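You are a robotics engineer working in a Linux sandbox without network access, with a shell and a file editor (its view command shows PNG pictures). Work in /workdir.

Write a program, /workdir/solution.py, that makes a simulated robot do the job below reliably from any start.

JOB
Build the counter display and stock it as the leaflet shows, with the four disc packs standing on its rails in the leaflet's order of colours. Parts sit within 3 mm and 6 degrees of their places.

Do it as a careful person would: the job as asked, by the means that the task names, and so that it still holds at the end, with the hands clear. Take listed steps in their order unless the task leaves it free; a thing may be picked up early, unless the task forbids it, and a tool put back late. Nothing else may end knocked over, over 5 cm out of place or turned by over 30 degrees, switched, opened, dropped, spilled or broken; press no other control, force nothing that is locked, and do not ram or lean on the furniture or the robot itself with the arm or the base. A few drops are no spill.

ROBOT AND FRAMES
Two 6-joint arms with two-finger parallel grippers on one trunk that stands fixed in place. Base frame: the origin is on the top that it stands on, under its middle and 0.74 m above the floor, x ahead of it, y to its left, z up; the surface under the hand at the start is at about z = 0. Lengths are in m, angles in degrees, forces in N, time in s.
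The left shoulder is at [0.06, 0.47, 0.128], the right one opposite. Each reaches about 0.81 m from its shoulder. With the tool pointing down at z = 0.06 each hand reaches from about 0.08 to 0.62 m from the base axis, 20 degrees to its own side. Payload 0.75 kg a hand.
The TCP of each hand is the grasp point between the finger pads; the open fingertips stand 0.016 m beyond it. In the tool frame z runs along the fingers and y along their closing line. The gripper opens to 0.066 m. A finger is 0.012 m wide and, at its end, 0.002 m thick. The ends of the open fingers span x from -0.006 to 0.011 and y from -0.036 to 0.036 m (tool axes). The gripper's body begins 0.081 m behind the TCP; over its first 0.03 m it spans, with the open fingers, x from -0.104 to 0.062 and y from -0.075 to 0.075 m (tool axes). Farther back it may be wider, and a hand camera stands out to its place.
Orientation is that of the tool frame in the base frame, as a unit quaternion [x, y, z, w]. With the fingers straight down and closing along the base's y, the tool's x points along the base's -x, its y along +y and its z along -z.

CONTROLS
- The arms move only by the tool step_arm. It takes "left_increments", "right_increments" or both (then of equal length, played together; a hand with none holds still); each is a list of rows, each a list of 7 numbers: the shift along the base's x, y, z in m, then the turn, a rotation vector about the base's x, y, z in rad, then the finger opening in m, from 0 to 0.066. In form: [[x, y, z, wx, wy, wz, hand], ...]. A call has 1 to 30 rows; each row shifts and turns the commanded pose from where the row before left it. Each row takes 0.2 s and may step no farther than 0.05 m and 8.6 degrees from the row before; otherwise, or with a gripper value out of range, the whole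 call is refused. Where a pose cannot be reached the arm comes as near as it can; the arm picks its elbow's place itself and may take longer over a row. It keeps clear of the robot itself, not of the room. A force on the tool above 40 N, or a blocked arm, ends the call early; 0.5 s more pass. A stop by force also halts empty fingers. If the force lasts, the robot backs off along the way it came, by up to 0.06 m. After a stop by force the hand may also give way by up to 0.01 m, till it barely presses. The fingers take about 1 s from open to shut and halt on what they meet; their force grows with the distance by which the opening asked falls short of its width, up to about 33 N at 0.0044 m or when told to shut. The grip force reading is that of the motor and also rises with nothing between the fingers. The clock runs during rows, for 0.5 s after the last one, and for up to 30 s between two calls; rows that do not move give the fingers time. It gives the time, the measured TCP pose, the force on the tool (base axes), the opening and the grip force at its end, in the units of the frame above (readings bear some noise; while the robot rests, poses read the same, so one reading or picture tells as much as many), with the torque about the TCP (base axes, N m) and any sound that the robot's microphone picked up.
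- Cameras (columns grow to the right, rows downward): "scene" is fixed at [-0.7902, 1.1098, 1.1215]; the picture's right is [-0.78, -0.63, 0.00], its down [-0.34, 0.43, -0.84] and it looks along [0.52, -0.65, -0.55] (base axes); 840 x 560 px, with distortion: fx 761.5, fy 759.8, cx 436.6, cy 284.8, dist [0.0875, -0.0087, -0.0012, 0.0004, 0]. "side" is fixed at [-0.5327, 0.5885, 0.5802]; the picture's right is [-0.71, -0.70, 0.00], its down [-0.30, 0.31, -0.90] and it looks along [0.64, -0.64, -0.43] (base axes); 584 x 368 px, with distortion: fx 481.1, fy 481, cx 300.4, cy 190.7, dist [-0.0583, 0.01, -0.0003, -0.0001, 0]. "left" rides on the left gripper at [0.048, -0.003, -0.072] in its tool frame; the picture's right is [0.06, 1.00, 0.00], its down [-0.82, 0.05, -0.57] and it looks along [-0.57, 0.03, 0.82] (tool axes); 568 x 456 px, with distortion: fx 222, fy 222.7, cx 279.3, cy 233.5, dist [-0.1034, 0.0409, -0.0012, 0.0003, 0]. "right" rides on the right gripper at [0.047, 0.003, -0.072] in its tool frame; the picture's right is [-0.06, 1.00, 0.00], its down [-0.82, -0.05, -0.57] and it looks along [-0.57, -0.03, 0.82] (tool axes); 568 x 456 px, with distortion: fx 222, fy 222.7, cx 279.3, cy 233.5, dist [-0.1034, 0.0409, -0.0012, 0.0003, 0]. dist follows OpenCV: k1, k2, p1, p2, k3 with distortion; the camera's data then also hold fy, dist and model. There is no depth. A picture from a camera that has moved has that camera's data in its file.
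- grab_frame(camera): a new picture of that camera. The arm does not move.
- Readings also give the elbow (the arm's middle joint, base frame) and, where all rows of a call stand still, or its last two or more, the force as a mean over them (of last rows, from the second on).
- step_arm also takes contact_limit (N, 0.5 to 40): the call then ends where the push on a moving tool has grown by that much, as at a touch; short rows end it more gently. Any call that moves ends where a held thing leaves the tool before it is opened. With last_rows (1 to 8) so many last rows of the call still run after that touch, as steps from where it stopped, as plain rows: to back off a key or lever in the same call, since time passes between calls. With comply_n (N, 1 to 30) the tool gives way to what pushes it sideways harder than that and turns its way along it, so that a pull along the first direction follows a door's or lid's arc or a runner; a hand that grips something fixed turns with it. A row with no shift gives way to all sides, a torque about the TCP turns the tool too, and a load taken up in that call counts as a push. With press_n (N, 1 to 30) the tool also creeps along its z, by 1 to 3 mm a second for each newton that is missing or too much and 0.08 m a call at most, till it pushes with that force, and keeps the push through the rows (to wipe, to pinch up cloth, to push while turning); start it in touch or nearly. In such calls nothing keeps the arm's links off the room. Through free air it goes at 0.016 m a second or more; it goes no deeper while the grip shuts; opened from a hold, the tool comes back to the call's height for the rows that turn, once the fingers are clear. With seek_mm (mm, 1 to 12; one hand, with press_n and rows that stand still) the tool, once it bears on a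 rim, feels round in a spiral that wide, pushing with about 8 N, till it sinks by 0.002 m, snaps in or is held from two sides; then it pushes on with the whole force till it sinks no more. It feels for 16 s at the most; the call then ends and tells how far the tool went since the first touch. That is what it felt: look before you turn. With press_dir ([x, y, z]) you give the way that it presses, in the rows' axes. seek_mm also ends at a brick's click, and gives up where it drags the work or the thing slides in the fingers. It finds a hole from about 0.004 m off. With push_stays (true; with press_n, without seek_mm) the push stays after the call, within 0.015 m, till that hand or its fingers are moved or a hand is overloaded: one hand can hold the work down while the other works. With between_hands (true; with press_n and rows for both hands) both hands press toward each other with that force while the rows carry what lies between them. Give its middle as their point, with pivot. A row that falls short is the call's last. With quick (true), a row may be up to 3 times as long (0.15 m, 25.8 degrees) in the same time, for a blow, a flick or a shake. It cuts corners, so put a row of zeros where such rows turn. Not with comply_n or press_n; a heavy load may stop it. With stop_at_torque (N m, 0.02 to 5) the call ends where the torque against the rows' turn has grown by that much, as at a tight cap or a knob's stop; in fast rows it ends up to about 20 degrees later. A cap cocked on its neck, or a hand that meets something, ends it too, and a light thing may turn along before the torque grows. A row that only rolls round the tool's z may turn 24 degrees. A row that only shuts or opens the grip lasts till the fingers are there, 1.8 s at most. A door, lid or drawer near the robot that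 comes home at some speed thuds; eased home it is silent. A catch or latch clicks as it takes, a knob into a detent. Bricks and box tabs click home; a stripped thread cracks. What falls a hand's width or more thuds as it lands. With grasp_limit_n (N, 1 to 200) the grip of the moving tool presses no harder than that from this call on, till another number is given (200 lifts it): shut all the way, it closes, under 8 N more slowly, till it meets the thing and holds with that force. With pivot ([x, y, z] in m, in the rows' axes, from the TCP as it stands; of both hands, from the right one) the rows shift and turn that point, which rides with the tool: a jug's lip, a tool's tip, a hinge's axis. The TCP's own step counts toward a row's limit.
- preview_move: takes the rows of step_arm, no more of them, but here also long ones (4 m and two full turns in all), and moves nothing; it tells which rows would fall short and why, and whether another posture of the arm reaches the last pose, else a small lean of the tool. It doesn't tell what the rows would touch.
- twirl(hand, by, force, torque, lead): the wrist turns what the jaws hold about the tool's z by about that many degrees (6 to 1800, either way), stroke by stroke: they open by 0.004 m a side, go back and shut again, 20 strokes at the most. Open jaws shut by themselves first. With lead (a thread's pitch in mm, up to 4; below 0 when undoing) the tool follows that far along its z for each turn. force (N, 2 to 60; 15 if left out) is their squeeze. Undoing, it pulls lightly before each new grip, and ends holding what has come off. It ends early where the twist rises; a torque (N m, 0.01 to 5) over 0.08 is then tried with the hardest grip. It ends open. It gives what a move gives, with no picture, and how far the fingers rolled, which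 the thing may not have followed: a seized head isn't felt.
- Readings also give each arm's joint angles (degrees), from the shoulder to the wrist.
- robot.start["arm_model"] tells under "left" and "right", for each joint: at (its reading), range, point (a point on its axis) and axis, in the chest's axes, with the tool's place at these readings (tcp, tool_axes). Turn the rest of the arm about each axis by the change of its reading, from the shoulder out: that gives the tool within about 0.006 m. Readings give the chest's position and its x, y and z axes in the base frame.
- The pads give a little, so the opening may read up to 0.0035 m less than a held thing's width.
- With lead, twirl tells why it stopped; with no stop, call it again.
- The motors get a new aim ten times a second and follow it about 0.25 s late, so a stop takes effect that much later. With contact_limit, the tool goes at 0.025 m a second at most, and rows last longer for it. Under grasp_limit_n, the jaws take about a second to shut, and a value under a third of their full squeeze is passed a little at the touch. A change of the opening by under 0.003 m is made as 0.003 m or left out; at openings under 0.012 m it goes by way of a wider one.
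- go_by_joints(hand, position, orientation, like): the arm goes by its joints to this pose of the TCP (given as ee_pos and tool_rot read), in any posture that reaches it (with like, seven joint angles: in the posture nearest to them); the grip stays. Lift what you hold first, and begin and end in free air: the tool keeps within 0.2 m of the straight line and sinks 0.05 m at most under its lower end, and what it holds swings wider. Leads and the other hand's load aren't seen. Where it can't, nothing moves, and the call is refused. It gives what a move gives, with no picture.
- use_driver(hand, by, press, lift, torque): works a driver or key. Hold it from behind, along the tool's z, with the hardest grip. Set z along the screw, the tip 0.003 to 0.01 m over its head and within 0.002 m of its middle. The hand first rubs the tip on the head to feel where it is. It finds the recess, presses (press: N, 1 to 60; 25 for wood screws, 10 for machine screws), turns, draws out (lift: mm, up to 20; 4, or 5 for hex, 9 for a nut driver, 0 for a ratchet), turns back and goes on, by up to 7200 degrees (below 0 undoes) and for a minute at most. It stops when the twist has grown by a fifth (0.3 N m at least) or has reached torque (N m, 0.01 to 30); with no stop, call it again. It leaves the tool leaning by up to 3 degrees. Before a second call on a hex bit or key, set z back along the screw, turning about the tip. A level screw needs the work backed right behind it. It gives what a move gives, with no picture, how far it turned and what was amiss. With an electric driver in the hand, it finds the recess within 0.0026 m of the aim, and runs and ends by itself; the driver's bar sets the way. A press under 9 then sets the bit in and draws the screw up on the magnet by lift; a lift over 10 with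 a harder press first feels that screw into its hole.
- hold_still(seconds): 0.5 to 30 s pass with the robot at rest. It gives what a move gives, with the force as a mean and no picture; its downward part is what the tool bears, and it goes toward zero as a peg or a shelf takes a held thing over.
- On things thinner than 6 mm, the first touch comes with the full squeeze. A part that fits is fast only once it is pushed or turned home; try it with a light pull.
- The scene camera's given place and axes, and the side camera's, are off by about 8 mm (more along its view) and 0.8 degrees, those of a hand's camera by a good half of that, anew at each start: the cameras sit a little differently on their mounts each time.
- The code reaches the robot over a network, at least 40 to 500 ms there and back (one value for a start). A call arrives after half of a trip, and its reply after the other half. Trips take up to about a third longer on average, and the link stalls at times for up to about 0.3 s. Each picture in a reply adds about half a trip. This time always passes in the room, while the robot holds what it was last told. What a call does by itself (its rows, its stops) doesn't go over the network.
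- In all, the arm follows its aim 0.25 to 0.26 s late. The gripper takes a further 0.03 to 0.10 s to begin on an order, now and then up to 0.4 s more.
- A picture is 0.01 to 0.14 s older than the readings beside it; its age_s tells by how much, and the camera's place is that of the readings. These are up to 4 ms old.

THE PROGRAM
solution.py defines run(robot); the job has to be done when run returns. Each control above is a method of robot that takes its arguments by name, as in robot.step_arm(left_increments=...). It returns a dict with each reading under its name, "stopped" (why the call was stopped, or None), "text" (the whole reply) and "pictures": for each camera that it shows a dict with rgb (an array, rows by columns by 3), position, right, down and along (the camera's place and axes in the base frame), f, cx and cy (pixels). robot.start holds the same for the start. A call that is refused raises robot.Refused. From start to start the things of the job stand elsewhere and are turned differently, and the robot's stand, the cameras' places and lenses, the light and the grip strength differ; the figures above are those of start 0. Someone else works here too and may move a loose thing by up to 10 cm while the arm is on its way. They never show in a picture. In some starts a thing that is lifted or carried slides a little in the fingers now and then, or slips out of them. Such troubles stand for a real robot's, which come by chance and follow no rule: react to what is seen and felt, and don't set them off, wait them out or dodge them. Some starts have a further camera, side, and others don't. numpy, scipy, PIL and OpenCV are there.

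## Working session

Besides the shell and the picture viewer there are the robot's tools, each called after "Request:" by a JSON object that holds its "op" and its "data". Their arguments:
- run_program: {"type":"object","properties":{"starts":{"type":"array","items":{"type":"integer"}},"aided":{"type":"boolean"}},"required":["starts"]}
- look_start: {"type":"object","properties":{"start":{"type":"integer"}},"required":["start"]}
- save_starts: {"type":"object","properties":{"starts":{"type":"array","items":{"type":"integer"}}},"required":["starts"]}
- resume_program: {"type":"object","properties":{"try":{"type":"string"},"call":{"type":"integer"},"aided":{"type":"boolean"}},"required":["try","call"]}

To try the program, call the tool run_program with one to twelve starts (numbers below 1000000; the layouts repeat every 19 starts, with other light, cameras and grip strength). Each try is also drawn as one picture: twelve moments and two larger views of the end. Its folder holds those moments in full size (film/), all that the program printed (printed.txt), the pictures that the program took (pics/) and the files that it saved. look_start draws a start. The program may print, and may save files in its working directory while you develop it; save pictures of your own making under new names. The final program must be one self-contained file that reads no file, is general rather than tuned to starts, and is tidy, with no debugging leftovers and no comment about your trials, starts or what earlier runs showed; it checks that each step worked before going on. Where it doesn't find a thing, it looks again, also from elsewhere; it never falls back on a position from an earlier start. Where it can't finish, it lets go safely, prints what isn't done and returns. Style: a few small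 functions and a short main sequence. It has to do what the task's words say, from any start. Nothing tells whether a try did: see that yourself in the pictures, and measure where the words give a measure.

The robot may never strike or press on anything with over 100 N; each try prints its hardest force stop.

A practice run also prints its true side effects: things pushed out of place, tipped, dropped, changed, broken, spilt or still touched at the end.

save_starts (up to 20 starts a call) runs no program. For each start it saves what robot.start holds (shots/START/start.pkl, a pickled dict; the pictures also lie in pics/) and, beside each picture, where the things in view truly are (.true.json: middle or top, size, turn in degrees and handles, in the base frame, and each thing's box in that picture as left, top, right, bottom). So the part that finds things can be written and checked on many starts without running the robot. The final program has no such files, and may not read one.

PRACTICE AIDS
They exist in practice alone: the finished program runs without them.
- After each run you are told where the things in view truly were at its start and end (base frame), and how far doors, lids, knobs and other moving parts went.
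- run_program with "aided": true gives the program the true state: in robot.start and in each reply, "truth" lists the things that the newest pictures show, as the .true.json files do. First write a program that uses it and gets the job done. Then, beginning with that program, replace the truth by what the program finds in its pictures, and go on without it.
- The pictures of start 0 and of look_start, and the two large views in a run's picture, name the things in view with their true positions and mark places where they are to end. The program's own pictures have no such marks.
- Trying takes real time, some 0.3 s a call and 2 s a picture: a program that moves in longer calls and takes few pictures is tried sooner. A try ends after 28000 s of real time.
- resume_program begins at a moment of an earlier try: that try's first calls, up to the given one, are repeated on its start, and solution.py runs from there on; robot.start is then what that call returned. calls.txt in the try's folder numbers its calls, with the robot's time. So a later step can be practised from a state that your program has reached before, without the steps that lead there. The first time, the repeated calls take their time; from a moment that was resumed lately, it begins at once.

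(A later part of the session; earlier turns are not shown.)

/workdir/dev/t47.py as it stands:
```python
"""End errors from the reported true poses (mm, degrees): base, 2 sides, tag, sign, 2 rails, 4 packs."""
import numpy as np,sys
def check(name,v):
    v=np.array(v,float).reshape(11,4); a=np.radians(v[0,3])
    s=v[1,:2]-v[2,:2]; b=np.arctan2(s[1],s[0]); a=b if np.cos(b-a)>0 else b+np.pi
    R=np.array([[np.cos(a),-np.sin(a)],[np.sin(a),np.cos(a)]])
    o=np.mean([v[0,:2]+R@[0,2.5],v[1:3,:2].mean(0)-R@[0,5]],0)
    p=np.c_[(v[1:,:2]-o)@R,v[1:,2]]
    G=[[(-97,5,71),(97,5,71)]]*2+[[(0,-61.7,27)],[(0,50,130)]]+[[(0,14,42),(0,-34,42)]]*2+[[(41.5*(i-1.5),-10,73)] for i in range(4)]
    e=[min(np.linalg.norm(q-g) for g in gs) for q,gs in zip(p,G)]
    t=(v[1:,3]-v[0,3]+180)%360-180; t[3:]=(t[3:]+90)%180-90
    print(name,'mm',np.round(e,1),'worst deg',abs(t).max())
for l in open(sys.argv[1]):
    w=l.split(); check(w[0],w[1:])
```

Request:
{"op": "run_program", "data": {"starts": [161,162,163,164,165,166,167,168,169,170]}}

```text
start 161: the program ran to its end; ended at 1586 s after 509 calls; force stops 0; side effects: none; picture: runs/047_start161/film.png
truly, at the start (base frame, m): display base middle [0.219, -0.027, 0.011], turned -146.0 degrees; display side middle [0.417, 0.304, 0.069], turned -86.0 degrees; display side middle [0.421, 0.249, 0.069], turned -86.0 degrees; price tag middle [0.42, 0.197, 0.025], turned -86.0 degrees; header sign middle [0.291, 0.272, 0.035], turned -66.0 degrees; beaded rail middle [0.264, -0.301, 0.019], turned -85.0 degrees; beaded rail middle [0.316, -0.297, 0.019], turned -85.0 degrees; disc pack middle [0.536, -0.453, 0.035], turned -123.0 degrees; disc pack middle [0.43, -0.065, 0.035], turned -136.0 degrees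; disc pack middle [0.53, -0.378, 0.035], turned -73.0 degrees; disc pack middle [0.145, -0.229, 0.035], turned 8.0 degrees; parts rack middle [0.416, 0.249, 0.01], turned -86.0 degrees; sign rest middle [0.291, 0.272, 0.008], turned -66.0 degrees; leaflet middle [0.617, 0.02, 0.133], turned -88.0 degrees; rail rest middle [0.289, -0.299, 0.011], turned -85.0 degrees; pack rest middle [0.42, -0.295, 0.007], turned -90.0 degrees
truly, at the end (base frame, m): display base middle [0.219, -0.025, 0.011], turned -147.0 degrees; display side middle [0.304, 0.022, 0.071], turned -147.0 degrees; display side middle [0.141, -0.084, 0.071], turned -147.0 degrees; price tag middle [0.186, 0.025, 0.027], turned -147.0 degrees; header sign middle [0.248, -0.069, 0.13], turned -147.0 degrees; beaded rail middle [0.228, -0.039, 0.042], turned 33.0 degrees; beaded rail middle [0.201, 0.002, 0.042], turned 33.0 degrees; disc pack middle [0.267, 0.015, 0.073], turned 33.0 degrees; disc pack middle [0.232, -0.008, 0.073], turned 33.0 degrees; disc pack middle [0.198, -0.03, 0.073], turned -147.0 degrees; disc pack middle [0.163, -0.052, 0.073], turned -147.0 degrees; rail rest middle [0.29, -0.299, 0.011], turned -85.0 degrees; sign rest middle [0.288, 0.271, 0.008], turned -66.0 degrees; pack rest middle [0.42, -0.295, 0.007], turned -90.0 degrees; parts rack middle [0.417, 0.25, 0.01], turned -85.0 degrees; clamp bar middle [0.265, -0.72, 0.016], turned -90.0 degrees
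The display is built and stocked: pink, white, yellow, green

start 162: the program ran to its end; ended at 1349 s after 483 calls; force stops 0; side effects: none; picture: runs/047_start162/film.png
truly, at the start (base frame, m): display base middle [0.327, 0.02, 0.011], turned -98.0 degrees; display side middle [0.392, 0.348, 0.069], turned -110.0 degrees; display side middle [0.374, 0.297, 0.069], turned -110.0 degrees; price tag middle [0.351, 0.25, 0.025], turned -110.0 degrees; header sign middle [0.191, 0.203, 0.035], turned -84.0 degrees; beaded rail middle [0.223, -0.243, 0.019], turned -95.0 degrees; beaded rail middle [0.275, -0.247, 0.019], turned -95.0 degrees; disc pack middle [0.089, -0.141, 0.035], turned -40.0 degrees; disc pack middle [0.434, -0.179, 0.035], turned -17.0 degrees; disc pack middle [0.514, -0.241, 0.035], turned -98.0 degrees; disc pack middle [0.142, 0.012, 0.035], turned 74.0 degrees; pack rest middle [0.37, -0.245, 0.007], turned -90.0 degrees; rail rest middle [0.248, -0.245, 0.011], turned -95.0 degrees; sign rest middle [0.191, 0.203, 0.008], turned -84.0 degrees; parts rack middle [0.369, 0.298, 0.01], turned -110.0 degrees; leaflet middle [0.569, 0.02, 0.133], turned -90.0 degrees
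truly, at the end (base frame, m): display base middle [0.327, 0.025, 0.011], turned -98.0 degrees; display side middle [0.348, 0.12, 0.071], turned -98.0 degrees; display side middle [0.321, -0.073, 0.071], turned -98.0 degrees; price tag middle [0.268, 0.033, 0.027], turned -97.0 degrees; header sign middle [0.379, 0.018, 0.13], turned -98.0 degrees; beaded rail middle [0.344, 0.022, 0.042], turned -98.0 degrees; beaded rail middle [0.295, 0.029, 0.042], turned 82.0 degrees; disc pack middle [0.328, 0.087, 0.073], turned -98.0 degrees; disc pack middle [0.323, 0.047, 0.073], turned -98.0 degrees; disc pack middle [0.317, 0.005, 0.073], turned 82.0 degrees; disc pack middle [0.311, -0.036, 0.073], turned -98.0 degrees; rail rest middle [0.249, -0.245, 0.011], turned -95.0 degrees; parts rack middle [0.368, 0.299, 0.01], turned -110.0 degrees; sign rest middle [0.189, 0.203, 0.008], turned -84.0 degrees; pack rest middle [0.37, -0.245, 0.007], turned -90.0 degrees; clamp bar middle [0.215, -0.67, 0.016], turned -90.0 degrees
The display is built and stocked: pink, white, yellow, green

start 163: the program ran to its end; ended at 1299 s after 470 calls; force stops 0; side effects: none; picture: runs/047_start163/film.png
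truly, at the start (base frame, m): display base middle [0.245, 0.012, 0.011], turned 157.0 degrees; display side middle [0.34, 0.317, 0.069], turned -59.0 degrees; display side middle [0.368, 0.27, 0.069], turned -59.0 degrees; price tag middle [0.39, 0.222, 0.025], turned -59.0 degrees; header sign middle [0.211, 0.316, 0.035], turned -99.0 degrees; beaded rail middle [0.215, -0.245, 0.019], turned -90.0 degrees; beaded rail middle [0.267, -0.245, 0.019], turned -90.0 degrees; disc pack middle [0.467, -0.441, 0.035], turned 178.0 degrees; disc pack middle [0.487, -0.271, 0.035], turned 151.0 degrees; disc pack middle [0.318, -0.31, 0.035], turned 14.0 degrees; disc pack middle [0.114, -0.158, 0.035], turned 86.0 degrees; parts rack middle [0.364, 0.267, 0.01], turned -59.0 degrees; leaflet middle [0.556, 0.002, 0.133], turned -91.0 degrees; pack rest middle [0.37, -0.245, 0.007], turned -90.0 degrees; rail rest middle [0.24, -0.245, 0.011], turned -90.0 degrees; sign rest middle [0.211, 0.316, 0.008], turned -99.0 degrees
truly, at the end (base frame, m): display base middle [0.243, 0.013, 0.011], turned 157.0 degrees; display side middle [0.329, -0.033, 0.071], turned 157.0 degrees; display side middle [0.151, 0.044, 0.071], turned 157.0 degrees; price tag middle [0.267, 0.067, 0.027], turned 157.0 degrees; header sign middle [0.222, -0.036, 0.13], turned -23.0 degrees; beaded rail middle [0.236, -0.003, 0.042], turned 157.0 degrees; beaded rail middle [0.256, 0.042, 0.042], turned -23.0 degrees; disc pack middle [0.303, -0.005, 0.073], turned -23.0 degrees; disc pack middle [0.265, 0.011, 0.073], turned -23.0 degrees; disc pack middle [0.226, 0.028, 0.073], turned -23.0 degrees; disc pack middle [0.188, 0.044, 0.073], turned -23.0 degrees; sign rest middle [0.208,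 0.317, 0.008], turned -100.0 degrees; rail rest middle [0.238, -0.246, 0.011], turned -89.0 degrees; parts rack middle [0.359, 0.274, 0.01], turned -59.0 degrees; pack rest middle [0.37, -0.245, 0.007], turned -90.0 degrees; clamp bar middle [0.215, -0.67, 0.016], turned -90.0 degrees
The display is built and stocked: pink, white, yellow, green

start 164: the program ran to its end; ended at 1479 s after 484 calls; force stops 0; side effects: none; picture: runs/047_start164/film.png
truly, at the start (base frame, m): display base middle [0.252, 0.024, 0.011], turned -3.0 degrees; display side middle [0.411, 0.274, 0.069], turned -93.0 degrees; display side middle [0.408, 0.219, 0.069], turned -93.0 degrees; price tag middle [0.4, 0.168, 0.025], turned -93.0 degrees; header sign middle [0.209, 0.25, 0.035], turned -99.0 degrees; beaded rail middle [0.191, -0.204, 0.019], turned -119.0 degrees; beaded rail middle [0.236, -0.229, 0.019], turned -119.0 degrees; disc pack middle [0.499, -0.412, 0.035], turned -74.0 degrees; disc pack middle [0.504, -0.262, 0.035], turned 174.0 degrees; disc pack middle [0.383, -0.41, 0.035], turned -115.0 degrees; disc pack middle [0.417, -0.17, 0.04], turned -86.0 degrees; parts rack middle [0.403, 0.219, 0.01], turned -93.0 degrees; sign rest middle [0.209, 0.25, 0.008], turned -99.0 degrees; rail rest middle [0.212, -0.216, 0.011], turned -119.0 degrees; pack rest middle [0.42, -0.198, 0.007], turned -86.0 degrees; leaflet middle [0.592, 0.02, 0.133], turned -93.0 degrees
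truly, at the end (base frame, m): display base middle [0.25, 0.023, 0.011], turned -3.0 degrees; display side middle [0.154, 0.037, 0.071], turned -3.0 degrees; display side middle [0.348, 0.025, 0.071], turned -3.0 degrees; price tag middle [0.247, -0.036, 0.027], turned -3.0 degrees; header sign middle [0.253, 0.076, 0.13], turned -3.0 degrees; beaded rail middle [0.249, -0.008, 0.042], turned 177.0 degrees; beaded rail middle [0.252, 0.04, 0.042], turned 177.0 degrees; disc pack middle [0.188, 0.02, 0.073], turned -3.0 degrees; disc pack middle [0.229, 0.017, 0.074], turned 175.0 degrees; disc pack middle [0.271, 0.015, 0.073], turned 177.0 degrees; disc pack middle [0.313, 0.012, 0.073], turned -3.0 degrees; sign rest middle [0.209, 0.25, 0.008], turned -99.0 degrees; rail rest middle [0.214, -0.217, 0.011], turned -119.0 degrees; clamp bar middle [0.265, -0.67, 0.016], turned -90.0 degrees; punch carrier middle [0.16, -0.67, 0.017], turned -90.0 degrees; parts rack middle [0.402, 0.224, 0.01], turned -93.0 degrees
The display is built and stocked: pink, white, yellow, green

start 165: the program ran to its end; ended at 1341 s after 483 calls; force stops 0; side effects: none; picture: runs/047_start165/film.png
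truly, at the start (base frame, m): display base middle [0.363, -0.025, 0.011], turned -91.0 degrees; display side middle [0.419, 0.252, 0.069], turned -94.0 degrees; display side middle [0.415, 0.197, 0.069], turned -94.0 degrees; price tag middle [0.406, 0.146, 0.025], turned -94.0 degrees; header sign middle [0.181, 0.131, 0.035], turned -63.0 degrees; beaded rail middle [0.253, -0.327, 0.019], turned -88.0 degrees; beaded rail middle [0.305, -0.325, 0.019], turned -88.0 degrees; disc pack middle [0.077, -0.088, 0.035], turned -174.0 degrees; disc pack middle [0.493, -0.06, 0.035], turned -171.0 degrees; disc pack middle [0.527, -0.295, 0.035], turned 35.0 degrees; disc pack middle [0.235, -0.131, 0.035], turned 171.0 degrees; parts rack middle [0.41, 0.198, 0.01], turned -94.0 degrees; sign rest middle [0.181, 0.131, 0.008], turned -63.0 degrees; rail rest middle [0.279, -0.326, 0.011], turned -88.0 degrees; pack rest middle [0.42, -0.295, 0.007], turned -90.0 degrees; leaflet middle [0.624, -0.014, 0.133], turned -91.0 degrees
truly, at the end (base frame, m): display base middle [0.362, -0.027, 0.011], turned -91.0 degrees; display side middle [0.368, -0.125, 0.071], turned -91.0 degrees; display side middle [0.372, 0.07, 0.071], turned -91.0 degrees; price tag middle [0.302, -0.026, 0.027], turned -91.0 degrees; header sign middle [0.415, -0.028, 0.13], turned -91.0 degrees; beaded rail middle [0.379, -0.027, 0.042], turned 89.0 degrees; beaded rail middle [0.33, -0.027, 0.042], turned 89.0 degrees; disc pack middle [0.356, 0.035, 0.073], turned 89.0 degrees; disc pack middle [0.355, -0.007, 0.073], turned 89.0 degrees; disc pack middle [0.354, -0.047, 0.073], turned -91.0 degrees; disc pack middle [0.354, -0.089, 0.073], turned 89.0 degrees; rail rest middle [0.28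, -0.326, 0.011], turned -88.0 degrees; pack rest middle [0.42, -0.295, 0.007], turned -90.0 degrees; parts rack middle [0.408, 0.198, 0.01], turned -95.0 degrees; sign rest middle [0.185, 0.132, 0.008], turned -63.0 degrees; clamp bar middle [0.265, -0.72, 0.016], turned -90.0 degrees
The display is built and stocked: pink, white, yellow, green

start 166: the program ran to its end; ended at 1421 s after 505 calls; force stops 0; side effects: none; picture: runs/047_start166/film.png
truly, at the start (base frame, m): display base middle [0.338, 0.004, 0.011], turned -11.0 degrees; display side middle [0.392, 0.26, 0.069], turned -97.0 degrees; display side middle [0.385, 0.205, 0.069], turned -97.0 degrees; price tag middle [0.374, 0.154, 0.025], turned -97.0 degrees; header sign middle [0.23, 0.239, 0.035], turned -84.0 degrees; beaded rail middle [0.208, -0.22, 0.019], turned -86.0 degrees; beaded rail middle [0.26, -0.216, 0.019], turned -86.0 degrees; disc pack middle [0.347, -0.475, 0.035], turned 36.0 degrees; disc pack middle [0.361, -0.238, 0.035], turned 175.0 degrees; disc pack middle [0.536, -0.304, 0.035], turned -158.0 degrees; disc pack middle [0.556, -0.453, 0.035], turned -125.0 degrees; parts rack middle [0.38, 0.206, 0.01], turned -97.0 degrees; pack rest middle [0.413, -0.26, 0.007], turned -92.0 degrees; rail rest middle [0.233, -0.218, 0.011], turned -86.0 degrees; leaflet middle [0.605, 0.019, 0.133], turned -85.0 degrees; sign rest middle [0.23, 0.239, 0.008], turned -84.0 degrees
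truly, at the end (base frame, m): display base middle [0.192, 0.039, 0.011], turned -29.0 degrees; display side middle [0.111, 0.093, 0.071], turned -29.0 degrees; display side middle [0.281, -0.002, 0.071], turned -29.0 degrees; price tag middle [0.163, -0.013, 0.027], turned -29.0 degrees; header sign middle [0.218, 0.085, 0.13], turned -29.0 degrees; beaded rail middle [0.201, 0.054, 0.042], turned -29.0 degrees; beaded rail middle [0.177, 0.011, 0.042], turned 151.0 degrees; disc pack middle [0.133, 0.063, 0.073], turned 151.0 degrees; disc pack middle [0.17, 0.042, 0.073], turned 151.0 degrees; disc pack middle [0.207, 0.022, 0.073], turned 151.0 degrees; disc pack middle [0.243, 0.002, 0.073], turned -29.0 degrees; sign rest middle [0.229, 0.239, 0.008], turned -84.0 degrees; rail rest middle [0.235, -0.218, 0.011], turned -86.0 degrees; pack rest middle [0.413, -0.26, 0.007], turned -92.0 degrees; parts rack middle [0.379, 0.207, 0.01], turned -97.0 degrees; clamp bar middle [0.265, -0.72, 0.016], turned -90.0 degrees
The display is built and stocked: pink, white, yellow, green

start 167: the program ran to its end; ended at 3397 s after 1188 calls; force stops 0; side effects: none; picture: runs/047_start167/film.png
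truly, at the start (base frame, m): display base middle [0.375, 0.032, 0.011], turned -92.0 degrees; display side middle [0.408, 0.315, 0.069], turned -101.0 degrees; display side middle [0.397, 0.261, 0.069], turned -101.0 degrees; price tag middle [0.382, 0.211, 0.025], turned -101.0 degrees; header sign middle [0.205, 0.207, 0.035], turned -65.0 degrees; beaded rail middle [0.257, -0.25, 0.019], turned -99.0 degrees; beaded rail middle [0.308, -0.258, 0.019], turned -99.0 degrees; disc pack middle [0.236, -0.034, 0.035], turned 140.0 degrees; disc pack middle [0.536, -0.43, 0.035], turned -70.0 degrees; disc pack middle [0.155, -0.125, 0.035], turned -28.0 degrees; disc pack middle [0.556, -0.159, 0.035], turned 170.0 degrees; rail rest middle [0.282, -0.254, 0.011], turned -99.0 degrees; sign rest middle [0.205, 0.207, 0.008], turned -65.0 degrees; pack rest middle [0.42, -0.245, 0.007], turned -90.0 degrees; parts rack middle [0.392, 0.262, 0.01], turned -101.0 degrees; leaflet middle [0.606, 0.114, 0.133], turned -93.0 degrees
truly, at the end (base frame, m): display base middle [0.358, -0.01, 0.011], turned -101.0 degrees; display side middle [0.383, 0.084, 0.071], turned -101.0 degrees; display side middle [0.348, -0.104, 0.085], turned -101.0 degrees; price tag middle [0.383, 0.213, 0.025], turned -100.0 degrees; header sign middle [0.36, 0.12, 0.025], turned 169.0 degrees; beaded rail middle [0.375, -0.013, 0.049], turned -101.0 degrees; beaded rail middle [0.327, -0.004, 0.049], turned -101.0 degrees; disc pack middle [0.363, 0.056, 0.076], turned 79.0 degrees; disc pack middle [0.355, 0.016, 0.079], turned 79.0 degrees; disc pack middle [0.347, -0.026, 0.082], turned 79.0 degrees; disc pack middle [0.34, -0.067, 0.085], turned -101.0 degrees; rail rest middle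 [0.284, -0.254, 0.011], turned -100.0 degrees; sign rest middle [0.205, 0.208, 0.008], turned -64.0 degrees; parts rack middle [0.392, 0.264, 0.01], turned -100.0 degrees; clamp bar middle [0.265, -0.67, 0.016], turned -90.0 degrees; punch carrier middle [0.16, -0.67, 0.017], turned -90.0 degrees
Looking again, as the sign did not go in.
Looking again, as the base is not where it was.
Looking again, as not found: base.
Looking again, as not found: base.
Looking again, as not found: base.
Looking again, as not found: base.
Looking again, as not found: base.
Looking again, as not found: base.
Looking again, as not found: base.
Looking again, as not found: base.
Looking again, as not found: base.
Not finished, as not found: base. Not in place: sign, tag.

start 168: the program ran to its end; ended at 1592 s after 507 calls; force stops 0; side effects: none; picture: runs/047_start168/film.png
truly, at the start (base frame, m): display base middle [0.347, -0.043, 0.011], turned -88.0 degrees; display side middle [0.41, 0.273, 0.069], turned -85.0 degrees; display side middle [0.414, 0.218, 0.069], turned -85.0 degrees; price tag middle [0.414, 0.166, 0.025], turned -85.0 degrees; header sign middle [0.291, 0.262, 0.035], turned -107.0 degrees; beaded rail middle [0.268, -0.31, 0.019], turned -95.0 degrees; beaded rail middle [0.32, -0.314, 0.019], turned -95.0 degrees; disc pack middle [0.468, -0.089, 0.035], turned 26.0 degrees; disc pack middle [0.163, -0.033, 0.035], turned 164.0 degrees; disc pack middle [0.488, -0.29, 0.035], turned 5.0 degrees; disc pack middle [0.574, -0.36, 0.035], turned 65.0 degrees; parts rack middle [0.409, 0.218, 0.01], turned -85.0 degrees; rail rest middle [0.293, -0.312, 0.011], turned -95.0 degrees; pack rest middle [0.42, -0.295, 0.007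], turned -90.0 degrees; sign rest middle [0.291, 0.262, 0.008], turned -107.0 degrees; leaflet middle [0.619, -0.03, 0.133], turned -90.0 degrees
truly, at the end (base frame, m): display base middle [0.346, -0.043, 0.011], turned -88.0 degrees; display side middle [0.357, -0.14, 0.071], turned -88.0 degrees; display side middle [0.351, 0.054, 0.071], turned -88.0 degrees; price tag middle [0.287, -0.045, 0.027], turned -88.0 degrees; header sign middle [0.399, -0.042, 0.13], turned 92.0 degrees; beaded rail middle [0.363, -0.042, 0.042], turned -88.0 degrees; beaded rail middle [0.315, -0.044, 0.042], turned -88.0 degrees; disc pack middle [0.337, 0.021, 0.073], turned -88.0 degrees; disc pack middle [0.338, -0.022, 0.073], turned -88.0 degrees; disc pack middle [0.34, -0.065, 0.073], turned -88.0 degrees; disc pack middle [0.341, -0.106, 0.073], turned -88.0 degrees; rail rest middle [0.293, -0.312, 0.011], turned -95.0 degrees; sign rest middle [0.291, 0.262, 0.008], turned -107.0 degrees; pack rest middle [0.42, -0.295, 0.007], turned -90.0 degrees; parts rack middle [0.409, 0.219, 0.01], turned -85.0 degrees; clamp bar middle [0.265, -0.72, 0.016], turned -90.0 degrees
The display is built and stocked: pink, white, yellow, green

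start 169: the program ran to its end; ended at 1440 s after 503 calls; force stops 0; side effects: none; picture: runs/047_start169/film.png
truly, at the start (base frame, m): display base middle [0.308, -0.034, 0.011], turned -94.0 degrees; display side middle [0.401, 0.262, 0.069], turned -72.0 degrees; display side middle [0.418, 0.21, 0.069], turned -72.0 degrees; price tag middle [0.43, 0.159, 0.025], turned -72.0 degrees; header sign middle [0.189, 0.226, 0.035], turned -58.0 degrees; beaded rail middle [0.275, -0.307, 0.019], turned -82.0 degrees; beaded rail middle [0.326, -0.3, 0.019], turned -82.0 degrees; disc pack middle [0.098, -0.133, 0.035], turned -136.0 degrees; disc pack middle [0.438, -0.127, 0.035], turned 170.0 degrees; disc pack middle [0.537, -0.364, 0.035], turned 157.0 degrees; disc pack middle [0.055, -0.268, 0.035], turned 13.0 degrees; rail rest middle [0.3, -0.303, 0.011], turned -82.0 degrees; parts rack middle [0.413, 0.208, 0.01], turned -72.0 degrees; pack rest middle [0.42, -0.295, 0.007], turned -90.0 degrees; leaflet middle [0.598, 0.007, 0.133], turned -90.0 degrees; sign rest middle [0.189, 0.226, 0.008], turned -58.0 degrees
truly, at the end (base frame, m): display base middle [0.307, -0.033, 0.011], turned -94.0 degrees; display side middle [0.308, -0.13, 0.071], turned -94.0 degrees; display side middle [0.322, 0.063, 0.071], turned -94.0 degrees; price tag middle [0.248, -0.029, 0.027], turned -94.0 degrees; header sign middle [0.36, -0.037, 0.13], turned 86.0 degrees; beaded rail middle [0.325, -0.033, 0.042], turned -94.0 degrees; beaded rail middle [0.276, -0.03, 0.042], turned -94.0 degrees; disc pack middle [0.305, 0.031, 0.073], turned -94.0 degrees; disc pack middle [0.302, -0.011, 0.073], turned 86.0 degrees; disc pack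 middle [0.299, -0.053, 0.073], turned 86.0 degrees; disc pack middle [0.296, -0.093, 0.073], turned 86.0 degrees; rail rest middle [0.3, -0.303, 0.011], turned -82.0 degrees; sign rest middle [0.19, 0.226, 0.008], turned -58.0 degrees; pack rest middle [0.42, -0.295, 0.007], turned -90.0 degrees; parts rack middle [0.414, 0.209, 0.01], turned -71.0 degrees; clamp bar middle [0.265, -0.72, 0.016], turned -90.0 degrees
The display is built and stocked: pink, white, yellow, green

start 170: the program ran to its end; ended at 1502 s after 507 calls; force stops 0; side effects: none; picture: runs/047_start170/film.png
truly, at the start (base frame, m): display base middle [0.198, -0.03, 0.011], turned 101.0 degrees; display side middle [0.39, 0.228, 0.069], turned -83.0 degrees; display side middle [0.397, 0.174, 0.069], turned -83.0 degrees; price tag middle [0.398, 0.122, 0.025], turned -83.0 degrees; header sign middle [0.263, 0.251, 0.035], turned -85.0 degrees; beaded rail middle [0.23, -0.335, 0.019], turned -89.0 degrees; beaded rail middle [0.282, -0.334, 0.019], turned -89.0 degrees; disc pack middle [0.346, 0.035, 0.035], turned 50.0 degrees; disc pack middle [0.39, -0.071, 0.035], turned -88.0 degrees; disc pack middle [0.417, -0.486, 0.035], turned 137.0 degrees; disc pack middle [0.531, -0.409, 0.035], turned -49.0 degrees; pack rest middle [0.42, -0.295, 0.007], turned -90.0 degrees; rail rest middle [0.255, -0.334, 0.011], turned -89.0 degrees; parts rack middle [0.392, 0.173, 0.01], turned -83.0 degrees; sign rest middle [0.263, 0.251, 0.008], turned -85.0 degrees; leaflet middle [0.622, -0.037, 0.133], turned -91.0 degrees
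truly, at the end (base frame, m): display base middle [0.2, -0.028, 0.011], turned 102.0 degrees; display side middle [0.213, -0.124, 0.071], turned 102.0 degrees; display side middle [0.172, 0.065, 0.071], turned 102.0 degrees; price tag middle [0.258, -0.015, 0.027], turned 102.0 degrees; header sign middle [0.149, -0.039, 0.13], turned -78.0 degrees; beaded rail middle [0.183, -0.031, 0.042], turned -78.0 degrees; beaded rail middle [0.231, -0.021, 0.042], turned 102.0 degrees; disc pack middle [0.221, -0.087, 0.073], turned 102.0 degrees; disc pack middle [0.211, -0.046, 0.073], turned -78.0 degrees; disc pack middle [0.203, -0.006, 0.073], turned -78.0 degrees; disc pack middle [0.194, 0.035, 0.073], turned -78.0 degrees; rail rest middle [0.258, -0.334, 0.011], turned -89.0 degrees; sign rest middle [0.263, 0.251, 0.008], turned -86.0 degrees; pack rest middle [0.42, -0.295, 0.007], turned -90.0 degrees; parts rack middle [0.392, 0.175, 0.01], turned -83.0 degrees; clamp bar middle [0.265, -0.72, 0.016], turned -90.0 degrees
The display is built and stocked: pink, white, yellow, green
```

```bash
cd /workdir && ls runs/047_start167 runs/047_start167/film && ls runs/047_start167/pics | wc -l && cat > /tmp/r047.txt <<'E'
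161 219 -25 11 -147 304 22 71 -147 141 -84 71 -147 186 25 27 -147 248 -69 130 -147 228 -39 42 33 201 2 42 33 267 15 73 33 232 -8 73 33 198 -30 73 -147 163 -52 73 -147
162 327 25 11 -98 348 120 71 -98 321 -73 71 -98 268 33 27 -97 379 18 130 -98 344 22 42 -98 295 29 42 82 328 87 73 -98 323 47 73 -98 317 5 73 82 311 -36 73 -98
163 243 13 11 157 329 -33 71 157 151 44 71 157 267 67 27 157 222 -36 130 -23 236 -3 42 157 256 42 42 -23 303 -5 73 -23 265 11 73 -23 226 28 73 -23 188 44 73 -23
164 250 23 11 -3 154 37 71 -3 348 25 71 -3 247 -36 27 -3 253 76 130 -3 249 -8 42 177 252 40 42 177 188 20 73 -3 229 17 74 175 271 15 73 177 313 12 73 -3
165 362 -27 11 -91 368 -125 71 -91 372 70 71 -91 302 -26 27 -91 415 -28 130 -91 379 -27 42 89 330 -27 42 89 356 35 73 89 355 -7 73 89 354 -47 73 -91 354 -89 73 89
166 192 39 11 -29 111 93 71 -29 281 -2 71 -29 163 -13 27 -29 218 85 130 -29 201 54 42 -29 177 11 42 151 133 63 73 151 170 42 73 151 207 22 73 151 243 2 73 -29
168 346 -43 11 -88 357 -140 71 -88 351 54 71 -88 287 -45 27 -88 399 -42 130 92 363 -42 42 -88 315 -44 42 -88 337 21 73 -88 338 -22 73 -88 340 -65 73 -88 341 -106 73 -88
169 307 -33 11 -94 308 -130 71 -94 322 63 71 -94 248 -29 27 -94 360 -37 130 86 325 -33 42 -94 276 -30 42 -94 305 31 73 -94 302 -11 73 86 299 -53 73 86 296 -93 73 86
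170 200 -28 11 102 213 -124 71 102 172 65 71 102 258 -15 27 102 149 -39 130 -78 183 -31 42 -78 231 -21 42 102 221 -87 73 102 211 -46 73 -78 203 -6 73 -78 194 35 73 -78
E
python dev/t47.py /tmp/r047.txt
```

```text
runs/047_start167:
calls.txt
film
film.png
pics
printed.txt
solution.py

runs/047_start167/film:
00_0s.png
01_56s.png
02_175s.png
03_306s.png
04_480s.png
05_748s.png
06_1145s.png
07_1413s.png
08_1755s.png
09_2181s.png
10_2976s.png
11_3397s.png
814
161 mm [0.3 0.5 0.5 0.7 0.4 0.7 0.4 0.7 0.8 0.8] worst deg 0.0
162 mm [0.2 0.7 0.4 0.5 0.8 0.9 0.5 0.8 0.4 0.2] worst deg 1.0
163 mm [0.3 0.3 0.5 0.5 0.7 0.6 0.2 0.3 0.9 0.9] worst deg 0.0
164 mm [0.3 0.5 0.4 0.6 0.7 0.8 0.5 1.  0.7 1.1] worst deg 2.0
165 mm [0.7 0.4 1.1 0.4 0.6 0.9 0.2 0.7 0.8 0.6] worst deg 0.0
166 mm [0.2 0.5 0.4 0.3 1.  0.5 1.2 0.7 0.5 0.2] worst deg 0.0
168 mm [0.3 0.3 0.1 0.6 0.7 0.2 2.1 0.6 1.1 0.5] worst deg 0.0
169 mm [0.4 0.3 0.4 0.4 1.7 0.7 1.5 1.  0.7 1.7] worst deg 0.0
170 mm [0.4 0.3 0.5 0.4 0.9 0.4 0.6 0.9 0.2 0.5] worst deg 0.0
```

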